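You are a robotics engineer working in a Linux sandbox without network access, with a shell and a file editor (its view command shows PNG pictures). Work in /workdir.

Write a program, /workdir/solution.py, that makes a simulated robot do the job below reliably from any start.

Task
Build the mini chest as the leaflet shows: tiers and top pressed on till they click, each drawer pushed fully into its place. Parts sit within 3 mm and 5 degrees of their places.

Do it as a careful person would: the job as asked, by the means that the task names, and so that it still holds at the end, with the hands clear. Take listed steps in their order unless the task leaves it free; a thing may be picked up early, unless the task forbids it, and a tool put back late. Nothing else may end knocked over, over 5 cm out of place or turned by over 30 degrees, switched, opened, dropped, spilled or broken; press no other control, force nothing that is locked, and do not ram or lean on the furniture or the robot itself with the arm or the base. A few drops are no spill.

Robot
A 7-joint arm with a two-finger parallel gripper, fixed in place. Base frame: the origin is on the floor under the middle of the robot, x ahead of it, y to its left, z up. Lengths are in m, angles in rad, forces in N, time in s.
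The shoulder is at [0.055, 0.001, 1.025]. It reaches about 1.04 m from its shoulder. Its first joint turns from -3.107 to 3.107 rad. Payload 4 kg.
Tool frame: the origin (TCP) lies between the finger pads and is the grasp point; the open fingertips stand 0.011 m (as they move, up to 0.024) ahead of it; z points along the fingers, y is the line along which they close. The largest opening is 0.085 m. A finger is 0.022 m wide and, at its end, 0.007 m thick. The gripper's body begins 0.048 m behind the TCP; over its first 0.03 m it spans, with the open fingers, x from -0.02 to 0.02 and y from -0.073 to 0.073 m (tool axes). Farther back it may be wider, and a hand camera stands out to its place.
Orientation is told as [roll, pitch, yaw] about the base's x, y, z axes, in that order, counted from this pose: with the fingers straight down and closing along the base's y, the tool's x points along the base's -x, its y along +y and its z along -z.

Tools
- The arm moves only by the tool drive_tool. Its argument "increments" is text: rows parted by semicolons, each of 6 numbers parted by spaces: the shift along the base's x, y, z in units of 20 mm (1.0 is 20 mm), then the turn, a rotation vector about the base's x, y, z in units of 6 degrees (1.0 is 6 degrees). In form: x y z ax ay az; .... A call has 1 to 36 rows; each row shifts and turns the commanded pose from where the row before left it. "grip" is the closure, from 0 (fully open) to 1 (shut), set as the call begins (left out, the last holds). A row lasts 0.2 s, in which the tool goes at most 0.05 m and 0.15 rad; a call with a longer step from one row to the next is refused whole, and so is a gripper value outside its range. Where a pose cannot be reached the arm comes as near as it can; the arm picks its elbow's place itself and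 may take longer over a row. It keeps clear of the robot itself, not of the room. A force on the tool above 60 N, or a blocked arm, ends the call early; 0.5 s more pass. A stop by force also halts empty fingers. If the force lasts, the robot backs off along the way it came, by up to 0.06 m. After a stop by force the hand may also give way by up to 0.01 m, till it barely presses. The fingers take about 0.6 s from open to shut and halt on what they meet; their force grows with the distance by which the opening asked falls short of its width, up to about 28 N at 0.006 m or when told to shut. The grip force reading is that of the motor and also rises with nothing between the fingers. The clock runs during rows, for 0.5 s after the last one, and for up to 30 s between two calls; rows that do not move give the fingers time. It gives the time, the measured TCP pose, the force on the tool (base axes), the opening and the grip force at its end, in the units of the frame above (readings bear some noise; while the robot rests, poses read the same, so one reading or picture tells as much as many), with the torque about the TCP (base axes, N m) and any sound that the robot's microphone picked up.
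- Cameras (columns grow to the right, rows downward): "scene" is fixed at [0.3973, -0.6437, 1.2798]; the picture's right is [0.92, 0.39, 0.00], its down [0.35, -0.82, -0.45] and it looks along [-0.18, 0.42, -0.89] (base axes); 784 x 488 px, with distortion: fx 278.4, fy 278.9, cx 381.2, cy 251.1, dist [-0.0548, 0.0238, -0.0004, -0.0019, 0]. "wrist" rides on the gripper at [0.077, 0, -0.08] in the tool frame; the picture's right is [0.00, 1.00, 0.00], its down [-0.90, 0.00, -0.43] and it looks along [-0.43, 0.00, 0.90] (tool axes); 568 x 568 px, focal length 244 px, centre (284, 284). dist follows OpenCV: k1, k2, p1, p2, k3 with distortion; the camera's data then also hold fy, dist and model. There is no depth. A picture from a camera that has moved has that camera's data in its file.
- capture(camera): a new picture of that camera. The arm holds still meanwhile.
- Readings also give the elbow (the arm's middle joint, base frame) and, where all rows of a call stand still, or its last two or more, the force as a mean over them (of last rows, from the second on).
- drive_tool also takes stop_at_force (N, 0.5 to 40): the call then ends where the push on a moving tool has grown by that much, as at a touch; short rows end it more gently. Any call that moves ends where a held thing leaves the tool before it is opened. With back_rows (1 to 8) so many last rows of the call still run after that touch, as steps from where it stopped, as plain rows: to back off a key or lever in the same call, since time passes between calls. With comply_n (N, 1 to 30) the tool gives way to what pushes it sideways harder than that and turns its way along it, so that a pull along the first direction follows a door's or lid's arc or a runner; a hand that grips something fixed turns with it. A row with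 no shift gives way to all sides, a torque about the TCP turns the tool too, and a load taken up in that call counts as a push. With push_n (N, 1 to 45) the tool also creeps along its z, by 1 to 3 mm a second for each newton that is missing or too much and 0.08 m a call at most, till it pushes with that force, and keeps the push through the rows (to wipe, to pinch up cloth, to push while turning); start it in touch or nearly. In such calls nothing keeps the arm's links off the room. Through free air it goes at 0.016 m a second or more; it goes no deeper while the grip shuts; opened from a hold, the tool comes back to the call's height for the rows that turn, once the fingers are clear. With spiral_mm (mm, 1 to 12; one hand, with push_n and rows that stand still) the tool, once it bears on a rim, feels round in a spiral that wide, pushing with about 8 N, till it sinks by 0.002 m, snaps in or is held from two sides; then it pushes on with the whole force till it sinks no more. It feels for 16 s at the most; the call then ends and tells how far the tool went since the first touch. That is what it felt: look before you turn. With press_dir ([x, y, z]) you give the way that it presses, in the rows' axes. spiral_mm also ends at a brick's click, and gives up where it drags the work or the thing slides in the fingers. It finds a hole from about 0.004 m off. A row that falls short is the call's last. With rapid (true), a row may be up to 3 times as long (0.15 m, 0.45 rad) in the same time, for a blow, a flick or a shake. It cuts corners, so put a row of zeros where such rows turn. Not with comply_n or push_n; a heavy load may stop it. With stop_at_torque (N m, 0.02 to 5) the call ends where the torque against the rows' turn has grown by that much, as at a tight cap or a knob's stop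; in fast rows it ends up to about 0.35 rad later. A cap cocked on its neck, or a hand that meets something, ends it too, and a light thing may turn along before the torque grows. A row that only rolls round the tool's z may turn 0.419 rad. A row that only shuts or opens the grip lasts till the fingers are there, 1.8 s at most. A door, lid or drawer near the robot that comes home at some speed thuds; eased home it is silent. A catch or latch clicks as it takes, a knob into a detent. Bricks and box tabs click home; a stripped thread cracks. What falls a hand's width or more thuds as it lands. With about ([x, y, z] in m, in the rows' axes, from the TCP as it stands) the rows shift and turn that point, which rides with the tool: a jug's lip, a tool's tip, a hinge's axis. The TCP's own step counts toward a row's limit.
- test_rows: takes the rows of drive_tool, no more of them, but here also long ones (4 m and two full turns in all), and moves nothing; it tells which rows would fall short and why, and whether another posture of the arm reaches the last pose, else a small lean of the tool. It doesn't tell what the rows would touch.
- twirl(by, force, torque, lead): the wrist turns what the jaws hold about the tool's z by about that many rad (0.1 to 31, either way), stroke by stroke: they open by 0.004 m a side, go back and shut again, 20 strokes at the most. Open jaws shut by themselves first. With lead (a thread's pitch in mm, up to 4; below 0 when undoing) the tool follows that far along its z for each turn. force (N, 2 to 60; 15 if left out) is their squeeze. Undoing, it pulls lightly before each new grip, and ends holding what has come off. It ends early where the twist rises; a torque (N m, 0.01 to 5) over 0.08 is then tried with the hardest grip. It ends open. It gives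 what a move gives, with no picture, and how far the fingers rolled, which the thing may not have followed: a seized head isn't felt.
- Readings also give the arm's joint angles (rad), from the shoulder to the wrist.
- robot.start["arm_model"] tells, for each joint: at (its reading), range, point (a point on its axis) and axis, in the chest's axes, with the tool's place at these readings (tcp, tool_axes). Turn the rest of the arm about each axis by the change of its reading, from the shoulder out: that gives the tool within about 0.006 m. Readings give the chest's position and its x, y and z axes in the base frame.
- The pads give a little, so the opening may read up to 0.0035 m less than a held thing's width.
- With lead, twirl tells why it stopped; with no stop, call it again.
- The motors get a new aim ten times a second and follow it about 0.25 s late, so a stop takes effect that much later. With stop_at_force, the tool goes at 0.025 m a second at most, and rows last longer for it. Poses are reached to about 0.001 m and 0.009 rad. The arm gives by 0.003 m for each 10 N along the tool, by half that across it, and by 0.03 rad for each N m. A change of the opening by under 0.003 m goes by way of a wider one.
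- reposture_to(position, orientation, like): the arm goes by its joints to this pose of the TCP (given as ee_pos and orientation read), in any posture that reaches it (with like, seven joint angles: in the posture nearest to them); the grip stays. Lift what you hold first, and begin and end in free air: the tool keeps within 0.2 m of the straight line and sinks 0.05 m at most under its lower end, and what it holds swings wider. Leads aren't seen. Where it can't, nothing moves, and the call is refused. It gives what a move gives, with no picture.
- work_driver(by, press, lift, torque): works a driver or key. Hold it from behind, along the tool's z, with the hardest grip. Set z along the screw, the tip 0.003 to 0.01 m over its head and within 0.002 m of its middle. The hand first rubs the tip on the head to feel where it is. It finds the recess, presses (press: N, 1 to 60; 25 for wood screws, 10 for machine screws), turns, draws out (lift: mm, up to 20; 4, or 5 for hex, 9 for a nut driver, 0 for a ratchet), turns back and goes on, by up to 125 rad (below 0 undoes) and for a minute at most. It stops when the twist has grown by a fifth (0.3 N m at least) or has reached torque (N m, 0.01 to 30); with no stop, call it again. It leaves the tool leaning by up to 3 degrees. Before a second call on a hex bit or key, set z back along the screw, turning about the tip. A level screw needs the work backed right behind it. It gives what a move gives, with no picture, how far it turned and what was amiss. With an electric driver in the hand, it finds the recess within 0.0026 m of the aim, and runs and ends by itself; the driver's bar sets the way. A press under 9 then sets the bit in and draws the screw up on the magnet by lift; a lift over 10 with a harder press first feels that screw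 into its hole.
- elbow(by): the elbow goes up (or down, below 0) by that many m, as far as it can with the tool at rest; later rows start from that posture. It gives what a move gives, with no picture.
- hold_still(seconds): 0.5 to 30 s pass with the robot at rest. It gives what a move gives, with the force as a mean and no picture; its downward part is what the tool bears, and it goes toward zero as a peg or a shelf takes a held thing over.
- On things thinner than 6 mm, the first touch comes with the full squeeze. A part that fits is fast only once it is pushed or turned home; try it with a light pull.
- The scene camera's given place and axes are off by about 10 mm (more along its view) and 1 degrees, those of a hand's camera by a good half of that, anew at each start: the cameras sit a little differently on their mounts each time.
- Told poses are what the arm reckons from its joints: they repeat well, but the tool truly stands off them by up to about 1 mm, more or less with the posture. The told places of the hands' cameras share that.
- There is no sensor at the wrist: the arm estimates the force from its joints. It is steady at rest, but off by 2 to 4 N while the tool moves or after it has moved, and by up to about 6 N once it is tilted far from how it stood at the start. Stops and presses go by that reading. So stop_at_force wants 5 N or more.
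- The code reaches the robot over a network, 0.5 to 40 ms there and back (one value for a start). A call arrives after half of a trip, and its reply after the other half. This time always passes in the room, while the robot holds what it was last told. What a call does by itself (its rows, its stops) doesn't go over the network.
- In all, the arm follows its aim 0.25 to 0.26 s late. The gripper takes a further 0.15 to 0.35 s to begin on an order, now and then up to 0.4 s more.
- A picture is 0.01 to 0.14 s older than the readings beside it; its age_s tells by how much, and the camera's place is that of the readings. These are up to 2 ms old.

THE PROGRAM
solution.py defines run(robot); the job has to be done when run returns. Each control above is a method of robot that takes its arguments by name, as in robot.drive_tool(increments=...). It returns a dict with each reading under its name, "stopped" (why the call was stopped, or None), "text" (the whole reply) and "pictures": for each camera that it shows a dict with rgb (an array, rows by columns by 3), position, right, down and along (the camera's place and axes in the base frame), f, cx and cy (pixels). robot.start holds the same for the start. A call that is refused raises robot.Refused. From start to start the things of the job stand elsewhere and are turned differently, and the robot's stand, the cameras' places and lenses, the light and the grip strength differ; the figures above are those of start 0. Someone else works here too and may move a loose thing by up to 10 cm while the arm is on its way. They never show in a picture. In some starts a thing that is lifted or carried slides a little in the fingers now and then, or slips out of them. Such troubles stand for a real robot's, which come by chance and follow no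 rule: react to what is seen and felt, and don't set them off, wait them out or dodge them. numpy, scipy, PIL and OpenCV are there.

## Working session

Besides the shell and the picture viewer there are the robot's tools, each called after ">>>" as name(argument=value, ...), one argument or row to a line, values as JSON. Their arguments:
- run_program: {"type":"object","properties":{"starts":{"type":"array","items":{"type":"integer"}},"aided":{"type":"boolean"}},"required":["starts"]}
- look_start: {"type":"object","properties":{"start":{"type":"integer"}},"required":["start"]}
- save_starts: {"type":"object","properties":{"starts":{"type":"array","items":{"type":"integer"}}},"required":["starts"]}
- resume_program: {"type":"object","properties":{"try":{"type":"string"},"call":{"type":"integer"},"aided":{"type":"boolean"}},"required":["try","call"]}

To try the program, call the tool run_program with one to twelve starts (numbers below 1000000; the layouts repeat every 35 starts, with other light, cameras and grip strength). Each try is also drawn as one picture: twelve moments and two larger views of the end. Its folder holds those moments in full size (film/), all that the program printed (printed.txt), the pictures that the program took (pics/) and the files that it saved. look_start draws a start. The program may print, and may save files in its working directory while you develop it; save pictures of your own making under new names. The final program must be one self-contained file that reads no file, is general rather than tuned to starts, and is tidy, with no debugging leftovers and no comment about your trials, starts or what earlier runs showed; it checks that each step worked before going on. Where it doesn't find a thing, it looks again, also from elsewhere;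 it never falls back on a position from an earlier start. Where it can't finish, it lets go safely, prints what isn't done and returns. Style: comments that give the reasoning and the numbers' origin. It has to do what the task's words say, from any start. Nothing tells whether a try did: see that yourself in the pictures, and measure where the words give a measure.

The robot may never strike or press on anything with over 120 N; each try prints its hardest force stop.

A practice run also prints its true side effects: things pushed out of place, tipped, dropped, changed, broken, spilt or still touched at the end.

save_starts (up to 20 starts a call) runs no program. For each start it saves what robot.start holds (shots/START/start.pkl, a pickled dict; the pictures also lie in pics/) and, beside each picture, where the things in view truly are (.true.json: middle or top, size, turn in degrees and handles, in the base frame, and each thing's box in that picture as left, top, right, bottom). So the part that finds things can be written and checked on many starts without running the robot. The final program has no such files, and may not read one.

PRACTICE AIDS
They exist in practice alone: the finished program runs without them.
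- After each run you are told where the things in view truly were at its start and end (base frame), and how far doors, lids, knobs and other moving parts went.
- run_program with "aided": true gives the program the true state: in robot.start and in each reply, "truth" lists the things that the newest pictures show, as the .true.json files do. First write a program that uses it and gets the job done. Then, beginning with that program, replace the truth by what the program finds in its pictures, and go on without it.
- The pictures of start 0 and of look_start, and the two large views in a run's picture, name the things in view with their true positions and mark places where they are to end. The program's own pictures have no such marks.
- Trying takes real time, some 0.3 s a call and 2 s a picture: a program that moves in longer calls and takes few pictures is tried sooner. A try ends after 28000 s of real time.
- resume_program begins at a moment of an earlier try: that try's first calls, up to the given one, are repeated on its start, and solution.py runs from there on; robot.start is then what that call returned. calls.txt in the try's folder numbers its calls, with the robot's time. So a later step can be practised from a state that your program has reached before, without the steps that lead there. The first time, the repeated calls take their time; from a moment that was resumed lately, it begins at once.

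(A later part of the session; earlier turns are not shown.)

```bash
cd /workdir; cat src/a_head.py src/b_vision.py
```

```text
"""Builds the mini chest: three tiers and the top on the plinth, then six drawers.

Every part is found by its colour and measured by fitting a model of its edges to
pictures of the hand camera, which is first calibrated on the plinth. A part is
measured again in the fingers just before it goes into its place, so neither a
crooked grip nor a slide on the way matters. Grips and paths are chosen by testing
a model of the hand against everything that has been seen.

Poses are 4 x 4 matrices. A part's frame has its origin in the middle of its
underside, x to the right as seen from its front, y to its back and z up.
"""

import itertools
from collections import namedtuple
from functools import lru_cache

import cv2
import numpy as np
from scipy.optimize import least_squares
from scipy.spatial.transform import Rotation

MM = 0.001
DEG = np.pi / 180

# The leaflet, from the bottom up: each tier with its left and its right drawer.
LEAFLET = (("purple", "yellow", "white"),
           ("teal", "orange", "yellow"),
           ("pink", "white", "orange"))


class Trouble(Exception):
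    """A step did not go as it should; the message says what was seen or felt."""


# ---------------------------------------------------------------------------
# Poses
# ---------------------------------------------------------------------------

def pose(rotation=np.eye(3), origin=(0, 0, 0)):
    T = np.eye(4)
    T[:3, :3], T[:3, 3] = rotation, origin
    return T


def shift(x=0.0, y=0.0, z=0.0):
    return pose(origin=(x, y, z))


def turn(axes, angles):
    return pose(Rotation.from_euler(axes, angles).as_matrix())


def inverse(T):
    return pose(T[:3, :3].T, -T[:3, :3].T @ T[:3, 3])


def apply(T, points):
    return points @ T[:3, :3].T + T[:3, 3]


def nudge(six):
    """The pose for a shift and a rotation vector."""
    return pose(Rotation.from_rotvec(six[3:]).as_matrix(), six[:3])


def offset(A, B):
    """Shift and rotation vector that lead from A to B, in A's axes."""
    D = inverse(A) @ B
    return np.r_[D[:3, 3], Rotation.from_matrix(D[:3, :3]).as_rotvec()]


def raised(T, height):
    return shift(z=height) @ T


def wrap(angle):
    return (angle + np.pi) % (2 * np.pi) - np.pi


def spread(x, y, z, roll, pitch, yaw):
    """How far a pose may be off, given in mm and degrees."""
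    return np.r_[np.array([x, y, z]) * MM, np.array([roll, pitch, yaw]) * DEG]


FINGERS_DOWN = pose(np.diag([-1.0, 1.0, -1.0]))


def pointing(heading, lean=0.0):
    """Fingers down but leaning towards `heading`; the camera rides on the other side."""
    return turn("ZY", (heading, -lean)) @ FINGERS_DOWN


# ---------------------------------------------------------------------------
# The parts. Sizes are in mm, as measured in close pictures from several sides.
# ---------------------------------------------------------------------------

# A colour is a line in the plane (log R/G, log B/G): from washed out by glare to
# deep in shade. The plane is white-balanced so that the board lies at BOARD_TINT.
TINTS = {"board": ((-0.11, 0.14), (-0.25, 0.32)), "wood": ((0.14, -0.24), (0.25, -0.42)),
         "white": ((-0.02, 0.03), (0.05, -0.10)), "yellow": ((0.11, -0.58), (0.26, -1.80)),
         "orange": ((0.38, -0.27), (0.85, -1.50)), "purple": ((0.13, 0.33), (0.36, 0.80)),
         "teal": ((-0.45, -0.03), (-1.60, -0.10)), "pink": ((0.30, 0.06), (0.85, 0.22))}
COLOURS = list(TINTS)
BOARD_TINT = np.array([-0.17, 0.22])

TABLE_HEIGHT = 0.73  # a table's usual height; it only aims the first look
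PLINTH_HEIGHT, TIER_HEIGHT, PEG_HEIGHT = 14 * MM, 40 * MM, 6 * MM
HALF_DEPTH = 45 * MM       # from the middle of the chest to its face
BAY_X = 30.25 * MM         # middle of a bay, which is 55.5 mm wide for a drawer of 54
BAY_FLOOR = 3 * MM         # a bay is 32 mm high for a drawer of 30
DRAWER_HALF = 42.5 * MM    # half a drawer's length without its knob
DRAWER_HOME = -1.5 * MM    # y of a drawer that touches the back wall
KNOB = np.array([0, -53.5, 18]) * MM  # middle of the knob's face


def boxes(*rows):
    """Rows of (x0, x1, y0, y1, z0, z1) in mm, as an array [box, low or high, axis]."""
    return np.array(rows, float).reshape(-1, 3, 2).transpose(0, 2, 1) * MM


def corners(box):
    return np.array(list(itertools.product(*box.T)))


def box_edges(solid, step=4 * MM):
    """Points on the outer edges of a union of boxes, and the edges' directions."""
    points, along = [], []
    for box, axis in itertools.product(solid, range(3)):
        length = box[1, axis] - box[0, axis]
        count = max(1, int(length / step))
        run = np.outer((np.arange(count) + 0.5) / count * length, np.eye(3)[axis])
        for corner in corners(box):
            if corner[axis] == box[0, axis]:
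                points.append(corner + run)
                along += [axis] * count
    points, along = np.concatenate(points), np.array(along)
    # On an outer edge just one of the four quarters around it is filled.
    first, second = np.eye(3)[(along + 1) % 3], np.eye(3)[(along + 2) % 3]
    filled = 0
    for a, b in itertools.product((-1e-4, 1e-4), repeat=2):
        probe = (points + a * first + b * second)[:, None]
        filled += ((probe > solid[:, 0]) & (probe < solid[:, 1])).all(2).any(1)
    keep = np.nonzero(filled == 1)[0]
    keep = keep[np.unique(np.round(points[keep] / 2e-3), axis=0, return_index=True)[1]]
    return points[keep], np.eye(3)[along[keep]]


class Shape:
    """Coloured boxes, and points on the edges that pictures show of them."""

    def __init__(self, solid, tints, points, along):
        self.solid, self.tints, self.points, self.along = solid, tints, points, along
        self.bounds = np.array([solid[:, 0].min(0), solid[:, 1].max(0)])

    @classmethod
    def of(cls, colour, walls, extras=(), rings=()):
        """`extras` only hide things; `rings` are round edges (y, z, radius) about y."""
        points, along = box_edges(boxes(*walls))
        angles = np.arange(0, 360, 15) * DEG
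        cos, sin = np.cos(angles), np.sin(angles)
        for y, z, radius in rings:
            ring = np.c_[radius * cos, np.full_like(cos, y), z + radius * sin] * MM
            points, along = np.r_[points, ring], np.r_[along, np.c_[-sin, 0 * cos, cos]]
        solid = boxes(*walls, *extras)
        return cls(solid, np.full(len(solid), COLOURS.index(colour)), points, along)

    def joined(self, other, origin=np.zeros(3)):
        return Shape(np.r_[self.solid, other.solid + origin], np.r_[self.tints, other.tints],
                     np.r_[self.points, other.points + origin], np.r_[self.along, other.along])


def pegs(z):
    return [(x - 2.5, x + 2.5, y - 2.5, y + 2.5, z, z + 6) for x in (-63, 63) for y in (-34, 34)]


def frame(height, floor):
    """What a tier and the top share: two sides, the divider, the back and the floor."""
    return [(-68, -58, -45, 45, 0, height), (58, 68, -45, 45, 0, height),
            (-2.5, 2.5, -45, 45, 0, height), (-68, 68, 41, 45, 0, height),
            (-68, 68, -45, 45, 0, floor)]


@lru_cache
def shape_of(kind, colour):
    if kind == "tier":
        return Shape.of(colour, frame(40, 3) + [(-68, 68, -45, -37, 35, 40)], pegs(40))
    if kind == "top":
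        return Shape.of(colour, frame(18, 4) + [(-68, 68, -45, -41, 0, 18)])
    walls = [(-27, -24, -42.5, 42.5, 0, 30), (24, 27, -42.5, 42.5, 0, 30),
             (-27, 27, -42.5, -39.5, 0, 30), (-27, 27, 39.5, 42.5, 0, 30),
             (-27, 27, -42.5, 42.5, 0, 3)]
    knob = [(-a, a, -53.4, -48.5, 18 - b, 18 + b) for a, b in ((6, 2), (4.5, 4.5), (2, 6))]
    return Shape.of(colour, walls, knob + [(-3, 3, -48.5, -42.5, 15, 21)],
                    rings=((-52.7, 18, 6.4), (-48.5, 18, 6.4)))


PLINTH = Shape.of("white", [(-68, 68, -45, 45, 0, 14)], pegs(14))
# Four wooden rails hold the plinth on the board, with half a millimetre of play.
JIG = Shape.of("wood", [(-54, 54, -52, -45.5, 0, 9), (-54, 54, 45.5, 52, 0, 9),
                        (-75, -68.5, -30, 30, 0, 9), (68.5, 75, -30, 30, 0, 9)])


class Part:
    """A part of the kit. `pose` is where it was last seen, `sure` whether that still holds."""

    def __init__(self, kind, colour):
        self.kind, self.colour = kind, colour
        self.shape = shape_of(kind, colour)
        self.pose, self.sure = None, False
        self.seen_in, self.sharpness = None, 0.0  # the view that gave the pose, and how near and whole

    def __str__(self):
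        return f"{self.colour} {self.kind}"


# ---------------------------------------------------------------------------
# The hand, in tool axes, from the robot's data and side views of it
# ---------------------------------------------------------------------------

MAX_GAP = 85 * MM


def tip_ahead(gap):
    """The fingertips swing on links of 57 mm: 24 mm ahead of the TCP shut, 11 mm open."""
    return 24 * MM - 57 * MM * (1 - np.sqrt(1 - ((gap / 2 - 5 * MM) / (57 * MM)) ** 2))


def finger_boxes(gap):
    """Tip, pad, knuckle and links of the finger on the +y side."""
    h, t = gap / 2 / MM, tip_ahead(gap) / MM
    return boxes((-11, 11, h, h + 8, t - 8, t), (-11, 11, h, h + 13, t - 37, t - 8),
                 (-20, 20, h, h + 29, t - 52, t - 37), (-20, 20, h - 8, max(50, h + 31), -50, t - 52))


HAND_BODY = boxes((-20, 20, -73, 73, -100, -48),    # the gripper's flat body
                  (-38, 38, -25, 25, -260, -98),    # its round base and the wrist,
                  (-25, 25, -38, 38, -260, -98),    # as two crossed boxes
                  (35, 100, -18, 18, -118, -78),    # the camera on its stalk
                  (30, 72, -47, 47, -170, -134),    # the wrist's sensor bar
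                  (-58, -30, -22, 22, -120, -80))   # the box opposite the camera


def skin(solid, step):
    """Points all over the faces of some boxes."""
    points = []
    for low, high in solid:
        axes = [np.linspace(a, b, int(np.ceil((b - a) / step)) + 1) for a, b in zip(low, high)]
        grid = np.stack(np.meshgrid(*axes), -1).reshape(-1, 3)
        points.append(grid[((grid == low) | (grid == high)).any(1)])
    return np.concatenate(points)


BODY_SKIN = skin(HAND_BODY, 13 * MM)


@lru_cache
def hand_skin(gap):
    finger = skin(finger_boxes(gap), 6 * MM)
    return np.r_[finger, finger * (1, -1, 1), BODY_SKIN]


# ---------------------------------------------------------------------------
# Seeing
# ---------------------------------------------------------------------------

def camera_pose(picture):
    axes = np.array([picture["right"], picture["down"], picture["along"]]).T
    return pose(Rotation.from_matrix(axes).as_matrix(), picture["position"])


def colour_shares(rgb):
    """For each pixel, how surely it has each of COLOURS."""
    logs = np.log(cv2.GaussianBlur(rgb.astype(np.float32), (0, 0), 0.9) + 4)
    tint = logs[..., [0, 2]] - logs[..., [1]]
    # The cameras' casts put the board near (-0.10, 0.17); home in on it from there.
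    board = np.array([-0.10, 0.17])
    sample = tint[::3, ::3][logs[::3, ::3, 2] > np.log(55)]
    for radius in (0.10, 0.07, 0.05):
        near = sample[np.linalg.norm(sample - board, axis=1) < radius]
        if len(near) > 300:
            board = np.median(near, 0)
    tint += (BOARD_TINT - board).astype(np.float32)
    shares = []
    for start, end in np.array(list(TINTS.values()), np.float32):
        line = end - start
        part = np.clip((tint - start) @ line / (line @ line), 0, 1)
        miss = tint - start - part[..., None] * line
        # Tints scatter by about 0.06, the deeper ones more: little light is left in a channel.
        width = 0.06 + 0.06 * part * np.linalg.norm(line)
        shares.append(np.exp(-0.5 * (miss[..., 0] ** 2 + miss[..., 1] ** 2) / width ** 2))
    shares = np.stack(shares, -1)
    return shares / (shares.sum(-1, keepdims=True) + 0.03)


class View:
    """A picture with its camera's pose; for the hand camera, also what the hand hides."""

    def __init__(self, picture, camera, tool=None, gap=None):
        self.picture, self.tool, self.gap = picture, tool, gap
        self.image = cv2.GaussianBlur(picture["rgb"].astype(np.float32), (0, 0), 0.6)
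        self.shares = colour_shares(picture["rgb"])
        self.focus = np.array([picture["f"], picture.get("fy", picture["f"])])
        # The given centre counts from the picture's corner, not from the first pixel's middle.
        self.centre = np.array([picture["cx"], picture["cy"]]) - 0.5
        self.place(camera)

    def place(self, camera):
        self.camera = camera
        self.covered = np.zeros(self.image.shape[:2], np.uint8)
        if self.tool is None:
            return
        finger = finger_boxes(self.gap)
        links = np.r_[corners(finger[2]), corners(boxes((-20, 20, 4, 70, -76, -62))[0])]
        pieces = [corners(finger[0]), corners(finger[1]), links]
        pieces += [piece * (1, -1, 1) for piece in pieces]
        pieces.append(corners(boxes((-19, 19, -36, 36, -80, -55))[0]))
        for piece in pieces:
            hull = cv2.convexHull(self.pixels(apply(self.tool, piece)).round().astype(np.int32))
            cv2.fillConvexPoly(self.covered, hull, 1)
        self.covered = cv2.dilate(self.covered, np.ones((7, 7)))

    def pixels(self, points):
        """Lens distortion is left out: only the scene camera has it, and that only aims the hand."""
        local = apply(inverse(self.camera), points)
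        return local[:, :2] / np.maximum(local[:, 2:], 5 * MM) * self.focus + self.centre

    def shows(self, pixels):
        rows, columns = self.covered.shape
        inside = ((pixels > 3) & (pixels < (columns - 4, rows - 4))).all(1)
        u, v = pixels[inside].round().astype(int).T
        inside[inside] = self.covered[v, u] == 0
        return inside

    def share(self, pixels, tints):
        rows, columns = self.covered.shape
        u = np.clip(pixels[..., 0].round().astype(int), 0, columns - 1)
        v = np.clip(pixels[..., 1].round().astype(int), 0, rows - 1)
        return self.shares[v, u, tints]

    def plan(self, colour, grid, height):
        """The colour's share at the points of a level grid (x, y) at this height."""
        flat = grid.reshape(-1, 2)
        pixels = self.pixels(np.c_[flat, np.full(len(flat), height)])
        return (self.share(pixels, COLOURS.index(colour)) * self.shows(pixels)).reshape(grid.shape[:2])


def cast(solid, eye, rays):
    """Where each ray first meets a box: in ray lengths (or inf), the box, the face's axis."""
    rays = np.where(np.abs(rays) < 1e-9, 1e-9, rays)[:, None]
    low, high = (solid[:, 0] - eye) / rays, (solid[:, 1] - eye) / rays
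    near = np.minimum(low, high)
    enter, leave = near.max(2), np.maximum(low, high).min(2)
    enter[(enter >= leave) | (leave < 0)] = np.inf
    rows, box = np.arange(len(rays)), enter.argmin(1)
    return enter[rows, box], box, near[rows, box].argmax(1)


class Edges:
    """A shape's edges as one view should show them, and the picture's edges near each.

    For every visible point of the shape, `found` holds the offsets in pixels, along
    `normals`, of the best few edges, and `merit` how well each agrees with the model.
    """

    def __init__(self, view, shape, T, others, reach):
        to_camera = inverse(view.camera) @ T
        eye = inverse(to_camera)[:3, 3]
        facing = cast(shape.solid, eye, shape.points - eye)[0] > 0.997
        points, along = shape.points[facing], shape.along[facing]
        world = apply(T, points)
        pixels = view.pixels(world)
        seen = view.shows(pixels)
        for solid, place in others:
            back = inverse(place)
            there = apply(back, view.camera[:3, 3])
            seen &= cast(solid, there, apply(back, world) - there)[0] > 0.98
        self.visible = seen.sum() / max(len(seen), 1)
        self.points, self.pixels = points[seen], pixels[seen]
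        tangents = view.pixels(apply(T, self.points + 1e-4 * along[seen])) - self.pixels
        tangents /= np.linalg.norm(tangents, axis=1, keepdims=True) + 1e-12
        self.normals = tangents[:, ::-1] * (-1, 1)

        # How far each edge moves along its normal for a small shift or turn of the shape.
        local = apply(to_camera, self.points)
        slope = self.normals * view.focus / local[:, 2:]
        slope = np.c_[slope, -(slope * local[:, :2]).sum(1) / local[:, 2]] @ to_camera[:3, :3]
        self.jacobian = np.c_[slope, np.cross(self.points, slope)]

        self.found, self.merit = np.zeros((2, len(self.points), 4))
        if len(self.points):
            sides = [self._side(view, shape, T, eye, to_camera, step) for step in (-1.2, 1.2)]
            self._search(view, tangents, sides, reach)

    def _side(self, view, shape, T, eye, to_camera, step):
        """What the model has beside each edge: its colour (-1 for nothing), and if it faces up."""
        plane = (self.pixels + step * self.normals - view.centre) / view.focus
        rays = np.c_[plane, np.ones(len(plane))] @ to_camera[:3, :3]
        distance, box, axis = cast(shape.solid, eye, rays)
        hit = np.isfinite(distance)
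        return np.where(hit, shape.tints[box], -1), hit & (np.abs(T[2, axis]) > 0.8)

    def _search(self, view, tangents, sides, reach):
        steps = np.arange(-reach - 1, reach + 1.01, 0.5)
        line = self.pixels[:, None] + steps[:, None] * self.normals[:, None]
        profile = sum(cv2.remap(view.image, (line + k * tangents[:, None]).astype(np.float32), None,
                                cv2.INTER_CUBIC, borderMode=cv2.BORDER_REPLICATE) for k in (-1.5, 0, 1.5)) / 3
        change = profile[:, 2:] - profile[:, :-2]
        size = np.linalg.norm(change, axis=2)
        before, here, after = size[:, :-2], size[:, 1:-1], size[:, 2:]
        place = steps[2:-2] + 0.25 * (before - after) / np.minimum(before - 2 * here + after, -1e-6)
        # Grain makes steps of about 2 grey levels; from 6 on an edge is real.
        merit = here ** 2 / (here ** 2 + 6 ** 2) * ((here > before) & (here >= after))
        (tint_a, up_a), (tint_b, up_b) = sides
        own = np.maximum(tint_a, tint_b)
        for tint, step in ((tint_a, -1.5), (tint_b, 1.5)):
            beside = line[:, 2:-2] + step * self.normals[:, None]
            share = view.share(beside, np.where(tint < 0, own, tint)[:, None])
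            merit *= np.where(tint[:, None] < 0, 1 - 0.5 * share, 0.25 + 0.75 * share)
        # Light comes from above: within one colour, a rim is brighter than the wall beside it.
        expected = (up_b.astype(int) - up_a) * (tint_a == tint_b)
        merit *= np.where(change[:, 1:-1].sum(2) * expected[:, None] < 0, 0.4, 1)
        best = np.argsort(-merit, axis=1)[:, :4]
        self.merit = np.take_along_axis(merit, best, 1)
        self.found = np.where(self.merit > 0, np.take_along_axis(place, best, 1), 0)

    def nearest(self, width):
        """For each point the offset of the edge that suits it best, and that edge's weight."""
        weight = self.merit * np.exp(-0.5 * (self.found / width) ** 2)
        rows, best = np.arange(len(weight)), weight.argmax(1)
        return self.found[rows, best], weight[rows, best]


Fit = namedtuple("Fit", "pose quality visible")
# A true fit has a mean merit of 0.45 to 0.9, a false one seldom over 0.35.
GOOD_FIT, SURE_FIT = 0.42, 0.62


def rough_fit(edges, start, scatter):
    """The small motion that lays most edges on edges of the picture (cross-entropy search).

    Walls are a few pixels thick, so plain descent would catch on a neighbouring edge.
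    """
    rng = np.random.default_rng(0)
    keep = rng.permutation(len(edges.points))[:220]
    jacobian, found, merit = edges.jacobian[keep], edges.found[keep], edges.merit[keep]
    bins = np.arange(-40, 40.1, 0.5)
    mean, covariance = np.zeros(6), np.diag(scatter ** 2)
    for _ in range(8):
        trials = rng.multivariate_normal(mean, covariance, 900, check_valid="ignore")
        moves = trials @ jacobian.T
        width = np.clip(0.4 * moves.std(0).mean(), 0.7, 3)
        table = (merit[..., None] * np.exp(-0.5 * ((bins - found[..., None]) / width) ** 2)).max(1)
        index = np.clip(((moves - bins[0]) * 2).round().astype(int), 0, len(bins) - 1)
        score = table[np.arange(len(keep)), index].mean(1) - 0.004 * (((start + trials) / scatter) ** 2).sum(1)
        elite = trials[np.argsort(-score)[:45]]
        mean, covariance = elite.mean(0), 1.5 * np.cov(elite.T)
    return mean


def fit(view, shape, guess, scatter, others=(), rounds=2):
    """The shape's pose near `guess`, which may be off by about `scatter` (one sigma)."""
    T = guess
    for _ in range(rounds):
        edges = Edges(view, shape, T, others, 3)
        if len(edges.points) < 20:
            return Fit(guess, 0.0, 0.0)
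        reach = np.clip(2 * np.linalg.norm(edges.jacobian * scatter, axis=1).mean(), 4, 36)
        T = T @ nudge(rough_fit(Edges(view, shape, T, others, int(reach)), offset(guess, T), scatter))
    for width in (1.5, 1.0, 0.7, 0.7):
        edges = Edges(view, shape, T, others, 3)
        if len(edges.points) < 20:
            return Fit(guess, 0.0, 0.0)
        found, weight = edges.nearest(width)
        # Neighbouring points err together, so each counts as good to a whole pixel only.
        weighted = edges.jacobian.T * weight
        T = T @ nudge(np.linalg.solve(weighted @ edges.jacobian + np.diag(scatter ** -2.0),
                                      weighted @ found - offset(guess, T) / scatter ** 2))
    return Fit(T, edges.nearest(1.0)[1].mean(), edges.visible)


def level_grid(middle, half, cell):
    steps = np.arange(-half, half, cell)
    return np.stack(np.meshgrid(steps, steps), -1) + middle[:2]


def footprints(view, shape, colour, height, most):
    """Upright poses at this height where the colour fills the shape's outline, best first."""
    cell = 3 * MM
    grid = level_grid(view.camera[:3, 3], min(0.48, 1.6 * (view.camera[2, 3] - height)), cell)
    # A point is under the part only if both it and the point above it look like the part.
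    tall = shape.points[:, 2].max()
    under = np.minimum(view.plan(colour, grid, height + 3 * MM), view.plan(colour, grid, height + tall - 3 * MM))
    under = under.astype(np.float32)
    if under.sum() * cell ** 2 < 0.001:
        return []
    half = shape.bounds[1, :2]
    around = level_grid(np.full(2, cell / 2), 32.5 * cell, cell)
    yaws, scores = np.arange(0, 180, 10) * DEG, []
    for yaw in yaws:
        beyond = (np.abs(around @ turn("z", yaw)[:2, :2]) - half).max(2)
        inside, ring = beyond < 0, (beyond > 2 * MM) & (beyond < 10 * MM)
        scores.append(cv2.filter2D(under, -1, (inside / inside.sum() - 0.7 * ring / ring.sum()).astype(np.float32)))
    score, which = np.max(scores, 0), np.argmax(scores, 0)
    poses = []
    while len(poses) < most and score.max() > 0.25:
        at = np.unravel_index(score.argmax(), score.shape)
        poses.append(shift(*grid[at], height) @ turn("z", yaws[which[at]]))
        score[np.linalg.norm(grid - grid[at], axis=2) < 1.3 * half.min()] = 0
    return poses


HALF_TURN = turn("z", np.pi)


def outlines(view, shape, poses, others):
    """Pixels around the shape: the share of its colour in each, and which ones each pose covers."""
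    around = view.pixels(np.concatenate([apply(T, corners(shape.bounds)) for T in poses]))
    low, high = np.clip([around.min(0), around.max(0)], 0, view.covered.shape[::-1])
    pixels = np.stack(np.meshgrid(*np.linspace(low, high, 70).T), -1).reshape(-1, 2)
    pixels = pixels[view.shows(pixels)]
    rays = np.c_[(pixels - view.centre) / view.focus, np.ones(len(pixels))]

    def depth(solid, T):
        back = inverse(T) @ view.camera
        return cast(solid, back[:3, 3], rays @ back[:3, :3].T)[0]

    hidden_from = np.min([np.full(len(rays), np.inf), *[depth(*other) for other in others]], 0)
    return view.share(pixels, shape.tints[0]), [depth(shape.solid, T) < hidden_from for T in poses]


def filling(view, shape, T, others):
    """How much of what the shape covers at this pose has its colour."""
    share, (covers,) = outlines(view, shape, [T], others)
    return share[covers].sum() / max(covers.sum(), 1)


def right_way_round(view, shape, found, others):
    """The fit or its half turn: a tier tells its front by its edges, a drawer by its knob's outline."""
    poses = found.pose, found.pose @ HALF_TURN
    share, covered = outlines(view, shape, poses, others)
    scores = []
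    for T, covers in zip(poses, covered):
        weights = Edges(view, shape, T, others, 3).nearest(1.0)[1]
        # An edge that is not there still finds a merit of about 0.35 by chance.
        scores.append((weights - 0.35).sum() / len(shape.points)
                      + 12 * (share[covers] - 0.5).sum() / max(np.any(covered, 0).sum(), 1))
    if scores[0] >= scores[1]:
        return found
    return fit(view, shape, poses[1], spread(1, 1, 1, 0.5, 0.5, 1), others, rounds=0)


def calibrate(views, poses, mount, plinth):
    """The camera's mount and the plinth's pose that explain all views of it together.

    `poses` are the plinth's poses as fitted in each view alone. Also gives the median
    miss in pixels.
    """
    for width in (1.0, 1.0, 0.7):
        marks = []
        for view, seen_at in zip(views, poses):
            edges = Edges(view, PLINTH, seen_at, [(JIG.solid, seen_at)], 3)
            found, weight = edges.nearest(width)
            marks.append((view, edges.points, edges.pixels + found[:, None] * edges.normals,
                          edges.normals, np.sqrt(weight)))

        def misses(x):
            result = []
            for view, points, pixels, normals, weight in marks:
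                local = apply(inverse(view.tool @ mount @ nudge(x[:6])) @ plinth @ nudge(x[6:]), points)
                model = local[:, :2] / local[:, 2:] * view.focus + view.centre
                result.append(((model - pixels) * normals).sum(1) * weight)
            return np.concatenate(result)

        # The board is level, which leaves the plinth its place and its heading.
        def level(x):
            return np.r_[x[:9], 0, 0, x[9]]

        result = least_squares(lambda x: misses(level(x)), np.zeros(10), loss="soft_l1", f_scale=0.3, x_scale=1e-3)
        mount, plinth = mount @ nudge(result.x[:6]), plinth @ nudge(level(result.x)[6:])
        for view in views:
            view.place(view.tool @ mount)
        poses = [plinth] * len(views)
    return mount, plinth, np.median(np.abs(result.fun))
```

```bash
cd /workdir; cat src/c_arm.py src/d_bench.py
```

```text
# ---------------------------------------------------------------------------
# Moving
# ---------------------------------------------------------------------------

# From the robot's arm model: the wrist lies 0.31 m behind the TCP, and the elbow's
# limits keep it between 0.244 and 0.735 m from the shoulder.
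SHOULDER = np.array([0.055, 0.001, 1.025])
WRIST_BACK, NEAREST, FARTHEST = 0.31, 0.25, 0.72
MOST_ROWS = 36


def wrist_of(tool):
    return tool[:3, 3] - WRIST_BACK * tool[:3, 2] - SHOULDER


def in_reach(tool):
    return NEAREST <= np.linalg.norm(wrist_of(tool)) <= FARTHEST


def within_reach(tool):
    """The pose, drawn in or out on its level as far as the arm needs."""
    wrist = wrist_of(tool)
    level = np.linalg.norm(wrist[:2])
    least, most = np.sqrt(np.maximum(np.array([NEAREST, FARTHEST]) ** 2 - wrist[2] ** 2, 0.2 ** 2))
    return shift(*wrist[:2] * (np.clip(level, least, most) / level - 1)) @ tool


def heading_of(tool):
    """Where the side opposite the camera points; the same as the yaw for a part."""
    return np.arctan2(-tool[0, 1], tool[1, 1])


def bearing_of(tool):
    return np.arctan2(*wrist_of(tool)[1::-1])


def twist_of(tool):
    """About the last joint's angle: zero with the camera on the side away from the robot."""
    return wrap(heading_of(tool) - bearing_of(tool) - np.pi)


def rows_along(start, path, step, turn_step):
    rows = []
    for goal in path:
        move = goal[:3, 3] - start[:3, 3]
        spin = Rotation.from_matrix(goal[:3, :3] @ start[:3, :3].T).as_rotvec()
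        count = max(1, int(np.ceil(max(np.linalg.norm(move) / step, np.linalg.norm(spin) / turn_step))))
        rows += [" ".join(f"{v:.5f}" for v in np.r_[move / (20 * MM), spin / (6 * DEG)] / count)] * count
        start = goal
    return rows


class Arm:
    def __init__(self, robot):
        self.robot, self.reading = robot, robot.start
        self.aim = self.tool  # where the rows sent so far are reckoned to hold the tool
        self.mount = inverse(self.tool) @ camera_pose(robot.start["pictures"]["wrist"])
        self.heard = ""       # all sounds since this was last emptied

    @property
    def tool(self):
        return shift(*self.reading["ee_pos"]) @ turn("xyz", self.reading["orientation"]) @ FINGERS_DOWN

    @property
    def gap(self):
        return self.reading["finger_gap"]

    def _listen(self, reply):
        self.heard += str(reply.get("heard", ""))
        return reply

    def view(self):
        picture = self._listen(self.robot.capture(camera="wrist"))["pictures"]["wrist"]
        return View(picture, self.tool @ self.mount, self.tool, self.gap)

    def move(self, *path, opening=None, step=40 * MM, rest=1, **options):
        """Goes through the poses, then rests for some rows. Returns why it stopped, or None."""
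        path = [*path, *[path[-1]] * rest]
        rows = rows_along(self.aim, path, step, 8 * DEG)
        if opening is not None:
            options["grip"] = float(np.clip(1 - opening / MAX_GAP, 0, 1))
        for first in range(0, len(rows), MOST_ROWS):
            increments = ";".join(rows[first:first + MOST_ROWS])
            self.reading = self._listen(self.robot.drive_tool(increments=increments, **options))
            if self.reading["stopped"]:
                break
        # A small miss is partly sag, which lasts, and partly the motors' steps of a tenth
        # of a degree, which do not. So the next move makes up for half of it only.
        small = not self.reading["stopped"] and self.miss(path[-1]) < 2.5 * MM
        self.aim = path[-1] @ nudge(0.5 * offset(path[-1], self.tool)) if small else self.tool
        return self.reading["stopped"]

    def miss(self, goal):
        return np.linalg.norm(goal[:3, 3] - self.tool[:3, 3])

    def set_fingers(self, opening):
        # Up to 0.75 s pass before the fingers start, and a whole stroke takes 0.6 s.
        self.move(self.aim, opening=opening, rest=3)

    def turns_to(self, goal):
        """The changes of heading that end at this pose's, the easiest for the last joint first.

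        That joint ends at 175 degrees either way; a swing of the elbow adds some 35 more.
        """
        *_, forearm, wrist, last = self.reading["joint angles"]
        now = twist_of(self.tool)
        now += 2 * np.pi * np.round((last + forearm * np.cos(wrist) - now) / (2 * np.pi))
        twists = [t for t in twist_of(goal) + 2 * np.pi * np.arange(-1, 2) if abs(t) < 215 * DEG]
        twists.sort(key=lambda t: abs(t) + 0.1 * abs(t - now))
        return [t - now + wrap(bearing_of(goal) - bearing_of(self.tool)) for t in twists]

    def can_follow(self, path, then=()):
        stride = int(np.ceil(len(path) / (MOST_ROWS - 2 - len(then))))
        rows = rows_along(self.aim, [*path[::stride], path[-1], *then], np.inf, np.inf)
        return "would fall short" not in self._listen(self.robot.test_rows(increments=";".join(rows)))


def sweep(start, goal, turn_by, via=()):
    """Poses from start to goal, a row apart, with the heading changing by `turn_by`."""
    line = np.array([start[:3, 3], *via, goal[:3, 3]])
    run = np.r_[0, np.cumsum(np.linalg.norm(np.diff(line[:, :2], axis=0), axis=1) + 1e-9)]
    level = turn("z", -heading_of(start)) @ pose(start[:3, :3])
    tilt = offset(level, turn("z", -heading_of(goal)) @ pose(goal[:3, :3]))
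    count = int(np.ceil(max(run[-1] / (35 * MM), (abs(turn_by) + np.linalg.norm(tilt)) / (7.5 * DEG))))
    return [shift(*(np.interp(s * run[-1], run, axis) for axis in line.T))
            @ turn("z", heading_of(start) + s * turn_by) @ level @ nudge(s * tilt)
            for s in np.linspace(0, 1, count + 1)]


# ---------------------------------------------------------------------------
# What is where, and where there is room
# ---------------------------------------------------------------------------

# Around the jig that it carries: the board, the table 9 mm below, and the leaflet, which
# stands behind the board and leans back by 27 degrees.
BOARD, TABLE = boxes((-380, 380, -220, 100, -9, 0), (-900, 900, -900, 900, -99, -9))
LEAFLET_FOOT = shift(0, 95 * MM, -9 * MM) @ turn("x", -27 * DEG)
LEAFLET_BOX = boxes((-245, 245, 0, 200, -50, 310))[0]
LANES = boxes((-84, 84, -168, -45, 0, 200))[0]  # what the hand needs in front of the chest

ROUGH = spread(5, 5, 5, 5, 5, 6)       # a pose from an outline
CLOSE = spread(3, 3, 3, 3, 3, 3)       # a pose from an earlier fit
FLAT = spread(2, 2, 0.4, 0.2, 0.2, 2)  # a thing that stands on the board


def clearance(points, obstacles):
    """A lower bound of the distance from the points to some (pose, box); below zero inside."""
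    least = np.inf
    for T, box in obstacles:
        local = apply(inverse(T), points)
        least = min(least, np.maximum(box[0] - local, local - box[1]).max(1).min())
    return least


def level_at(T, height):
    return shift(T[0, 3], T[1, 3], height) @ turn("z", heading_of(T))


class Bench:
    """The chest as far as it is built, and the parts that are still loose."""

    def __init__(self, plinth):
        self.jig = self.chest = plinth
        self.level = plinth[2, 3]
        self.built, self.height = PLINTH, PLINTH_HEIGHT
        self.drawers = []  # (part, its place in the chest)
        self.loose = [Part("tier", row[0]) for row in LEAFLET] + [Part("top", "white")]
        self.loose += [Part("drawer", colour) for row in LEAFLET for colour in row[1:]]

    def placed(self, but=None):
        return [part for part in self.loose if part.sure and part is not but]

    def fixtures(self):
        knob = np.array([KNOB - 7 * MM * np.array([1, 0, 1]), KNOB + 7 * MM * np.array([1, 1.6, 1])])
        return [(self.jig, BOARD), (self.jig, TABLE), (self.jig, JIG.bounds),
                (self.jig @ LEAFLET_FOOT, LEAFLET_BOX), (self.chest, self.built.bounds),
                *[(self.chest @ home, knob) for _, home in self.drawers]]

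    def obstacles(self, but=None):
        return self.fixtures() + [(part.pose, part.shape.bounds) for part in self.placed(but)]

    def hiders(self, but=None):
        return [(self.built.bounds[None], self.chest),
                *[(part.shape.bounds[None], part.pose) for part in self.placed(but)]]

    # -- keeping track of the loose parts --

    def update(self, view):
        """Measures the known parts anew, then looks for those that are unknown or gone."""
        for part in self.placed():
            self._confirm(view, part)
        for part in self.loose:
            if not part.sure:
                self._search(view, part)

    def _measure(self, view, part, guess, scatter):
        others = self.hiders(part)
        found = fit(view, part.shape, guess, scatter, others)
        # One view is weak along its ray, so a part counts as flat on the board unless it shows otherwise.
        ray = found.pose[:3, 3] - view.camera[:3, 3]
        dropped = shift(*ray * (self.level - found.pose[2, 3]) / ray[2]) @ found.pose
        flat = fit(view, part.shape, level_at(dropped, self.level), FLAT, others, rounds=1)
        found = flat if flat.quality > found.quality - 0.03 else found
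        if part.kind != "top":
            found = right_way_round(view, part.shape, found, others)
        # A fit that has caught on the wrong wall hangs partly over something else.
        return found._replace(quality=found.quality * min(1, filling(view, part.shape, found.pose, others) / 0.85) ** 2)

    def _note(self, view, part, found):
        sharpness = found.visible / np.linalg.norm(found.pose[:3, 3] - view.camera[:3, 3])
        if not part.sure or sharpness > 0.8 * part.sharpness:
            part.pose, part.sharpness, part.seen_in = found.pose, sharpness, view
        part.sure = True

    def _confirm(self, view, part):
        ray = part.pose[:3, 3] - view.camera[:3, 3]
        steep = -ray[2] > 0.6 * np.linalg.norm(ray)
        if not steep or Edges(view, part.shape, part.pose, self.hiders(part), 3).visible < 0.45:
            return
        found = self._measure(view, part, part.pose, CLOSE)
        if found.quality < SURE_FIT:
            found = max(found, self._measure(view, part, part.pose, 1.6 * ROUGH), key=lambda found: found.quality)
        if found.quality > GOOD_FIT:
            self._note(view, part, found)
        else:
            part.sure = False

    def _search(self, view, part):
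        guesses = footprints(view, part.shape, part.colour, self.level, 6)
        fits = [self._measure(view, part, guess, ROUGH) for guess in guesses if self._vacant(part, guess)]
        fits = [found for found in fits
                if found.quality > (GOOD_FIT if found.visible > 0.8 else SURE_FIT) and found.visible > 0.45
                and self._vacant(part, found.pose)]
        if fits:
            self._note(view, part, max(fits, key=lambda found: found.quality))
            # Half of the white top looks much like a white drawer.
            for other in self.placed(part):
                other.sure = self._vacant(other, other.pose)

    def _vacant(self, part, T):
        """Whether this part can be there, given the things that are at least as large."""
        middle = apply(T, part.shape.bounds.mean(0)[None] * (1, 1, 0.5))
        larger = [(other.pose, other.shape.bounds) for other in self.placed(part)
                  if other.kind != "drawer" or part.kind == "drawer"]
        fixed = [(self.jig @ LEAFLET_FOOT, LEAFLET_BOX), (self.chest, self.built.bounds)]
        x, y, _ = apply(inverse(self.jig), middle)[0]
        return abs(x) < 0.6 and -0.32 < y < 0.3 and clearance(middle, larger + fixed) > 0

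    # -- ways for the hand --

    def route(self, start, goal, turn_by, body, loaded):
        """Up, across and down. `body` is the hand with its load, as points in tool axes.

        A load goes low and around the chest, so that it has no long fall if it slips.
        """
        tops = [apply(part.pose, corners(part.shape.bounds))[:, 2].max() for part in self.placed()]
        floor = max([self.level + 30 * MM, *tops]) + 15 * MM
        vias = [()]
        if loaded:
            for end in (start, goal):
                x, _, z = apply(inverse(self.jig), end[:3, 3])
                vias.append([apply(self.jig, np.array([x, -0.135, z]))])
        ways = []
        for via in vias:
            poses = sweep(start, goal, turn_by, via)
            if loaded:
                poses = [raised(T, min(start[2, 3], goal[2, 3]) - T[2, 3]) for T in poses]
            heights = np.array([self._free_height(T, body, floor) for T in poses])
            # The arm cuts corners, so it rises a row early and sinks a row late.
            heights = np.max([np.r_[heights[0], heights[:-1]], heights, np.r_[heights[1:], heights[-1]]], 0)
            way = [within_reach(raised(T, height - T[2, 3])) for T, height in zip(poses, heights)]
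            ways.append((heights.max() + heights.mean() + 0.002 * len(way), way))
        way = min(ways, key=lambda entry: entry[0])[1]
        return [way[0], *way, way[-1], goal]

    def _free_height(self, tool, body, floor):
        tool = raised(tool, max(0, floor - apply(tool, body)[:, 2].min()))
        tall = self.fixtures()[3:5]
        while tool[2, 3] < self.level + 0.4 and clearance(apply(within_reach(tool), body), tall) < 11 * MM:
            tool = raised(tool, 10 * MM)
        return tool[2, 3]

    def spots(self, part):
        """Free places on the board for this part, near and roomy ones first."""
        outline = skin(part.shape.bounds[None] * (1, 1, 0) + (0, 0, 5 * MM), 12 * MM)
        things = self.obstacles(part)[2:] + [(self.jig, LANES)] * (part.kind == "drawer")
        spots = []
        for x, y, yaw in itertools.product(np.arange(-0.33, 0.34, 0.03), np.arange(-0.17, 0.06, 0.022),
                                           np.arange(0, 360, 30) * DEG):
            local = shift(x, y) @ turn("z", yaw)
            edge = apply(local, outline)[:, :2]
            if (edge > BOARD[0, :2]).all() and (edge < BOARD[1, :2]).all():
                spot = self.jig @ local
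                room = clearance(apply(spot, outline), things)
                if room > 5 * MM:
                    way = np.linalg.norm((spot - part.pose)[:2, 3])
                    spots.append((way + 0.03 * abs(wrap(heading_of(spot) - heading_of(part.pose)))
                                  - 8 * min(room, 25 * MM), spot))
        return [spot for _, spot in sorted(spots, key=lambda entry: entry[0])]


# ---------------------------------------------------------------------------
# Grips
# ---------------------------------------------------------------------------

class Grip:
    """The tool's pose in a part's frame. With a `final` grip the part can be built in."""

    def __init__(self, tip, heading, lean, width, final):
        self.width, self.opening = width * MM, (width + 13) * MM
        self.pose = shift(*np.array(tip) * MM) @ pointing(heading * DEG, lean * DEG) @ shift(z=-tip_ahead(self.width))
        self.lean, self.final = lean * DEG, final
        self.failures = 0

    @property
    def skin(self):
        return hand_skin(self.opening)


def grips_for(kind):
    """Fingers astride a wall, or around a drawer, leaning along it by up to 35 degrees."""
    grips = []
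    for lean, side in itertools.product(range(-35, 36, 5), (0, 180)):
        sin, cos = abs(np.sin(lean * DEG)), np.cos(lean * DEG)
        height, floor = {"tier": (40, 3), "top": (18, 4), "drawer": (30, 3)}[kind]
        # The fingertip's corner stays above the floor, the knuckle above the rim.
        z = max(floor + 2.5 + 11 * sin, height - 26, height - 35 * cos + 20 * sin)
        if kind == "drawer":
            # Held by its front and leaning back, a drawer goes 50 mm into its bay.
            grips += [Grip((0, y, max(z, 10)), 90 + side, lean, 54, y < 0 and side == 0 and 10 <= lean <= 30)
                      for y in (-25, 0, 25)]
            grips += [Grip((x, 0, z), 90 + side, lean, 3, False) for x in (-25.5, 25.5)]
            grips.append(Grip((0, 41, z), side, lean, 3, False))
        else:
            # Only from the divider does a press bear on all four pegs.
            grips.append(Grip((0, 2, z), 90 + side, lean, 5, True))
            grips += [Grip((x, 0, z), 90 + side, lean, 10, False) for x in (-63, 63)]
            grips += [Grip((x, y, z), side, lean, 4, False)
                      for x in (-30, 30) for y in ((43,) if kind == "tier" else (43, -43))]
    return [grip for grip in grips
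            if clearance(apply(grip.pose, grip.skin), [(np.eye(4), box) for box in shape_of(kind, "white").solid]) > MM]
```

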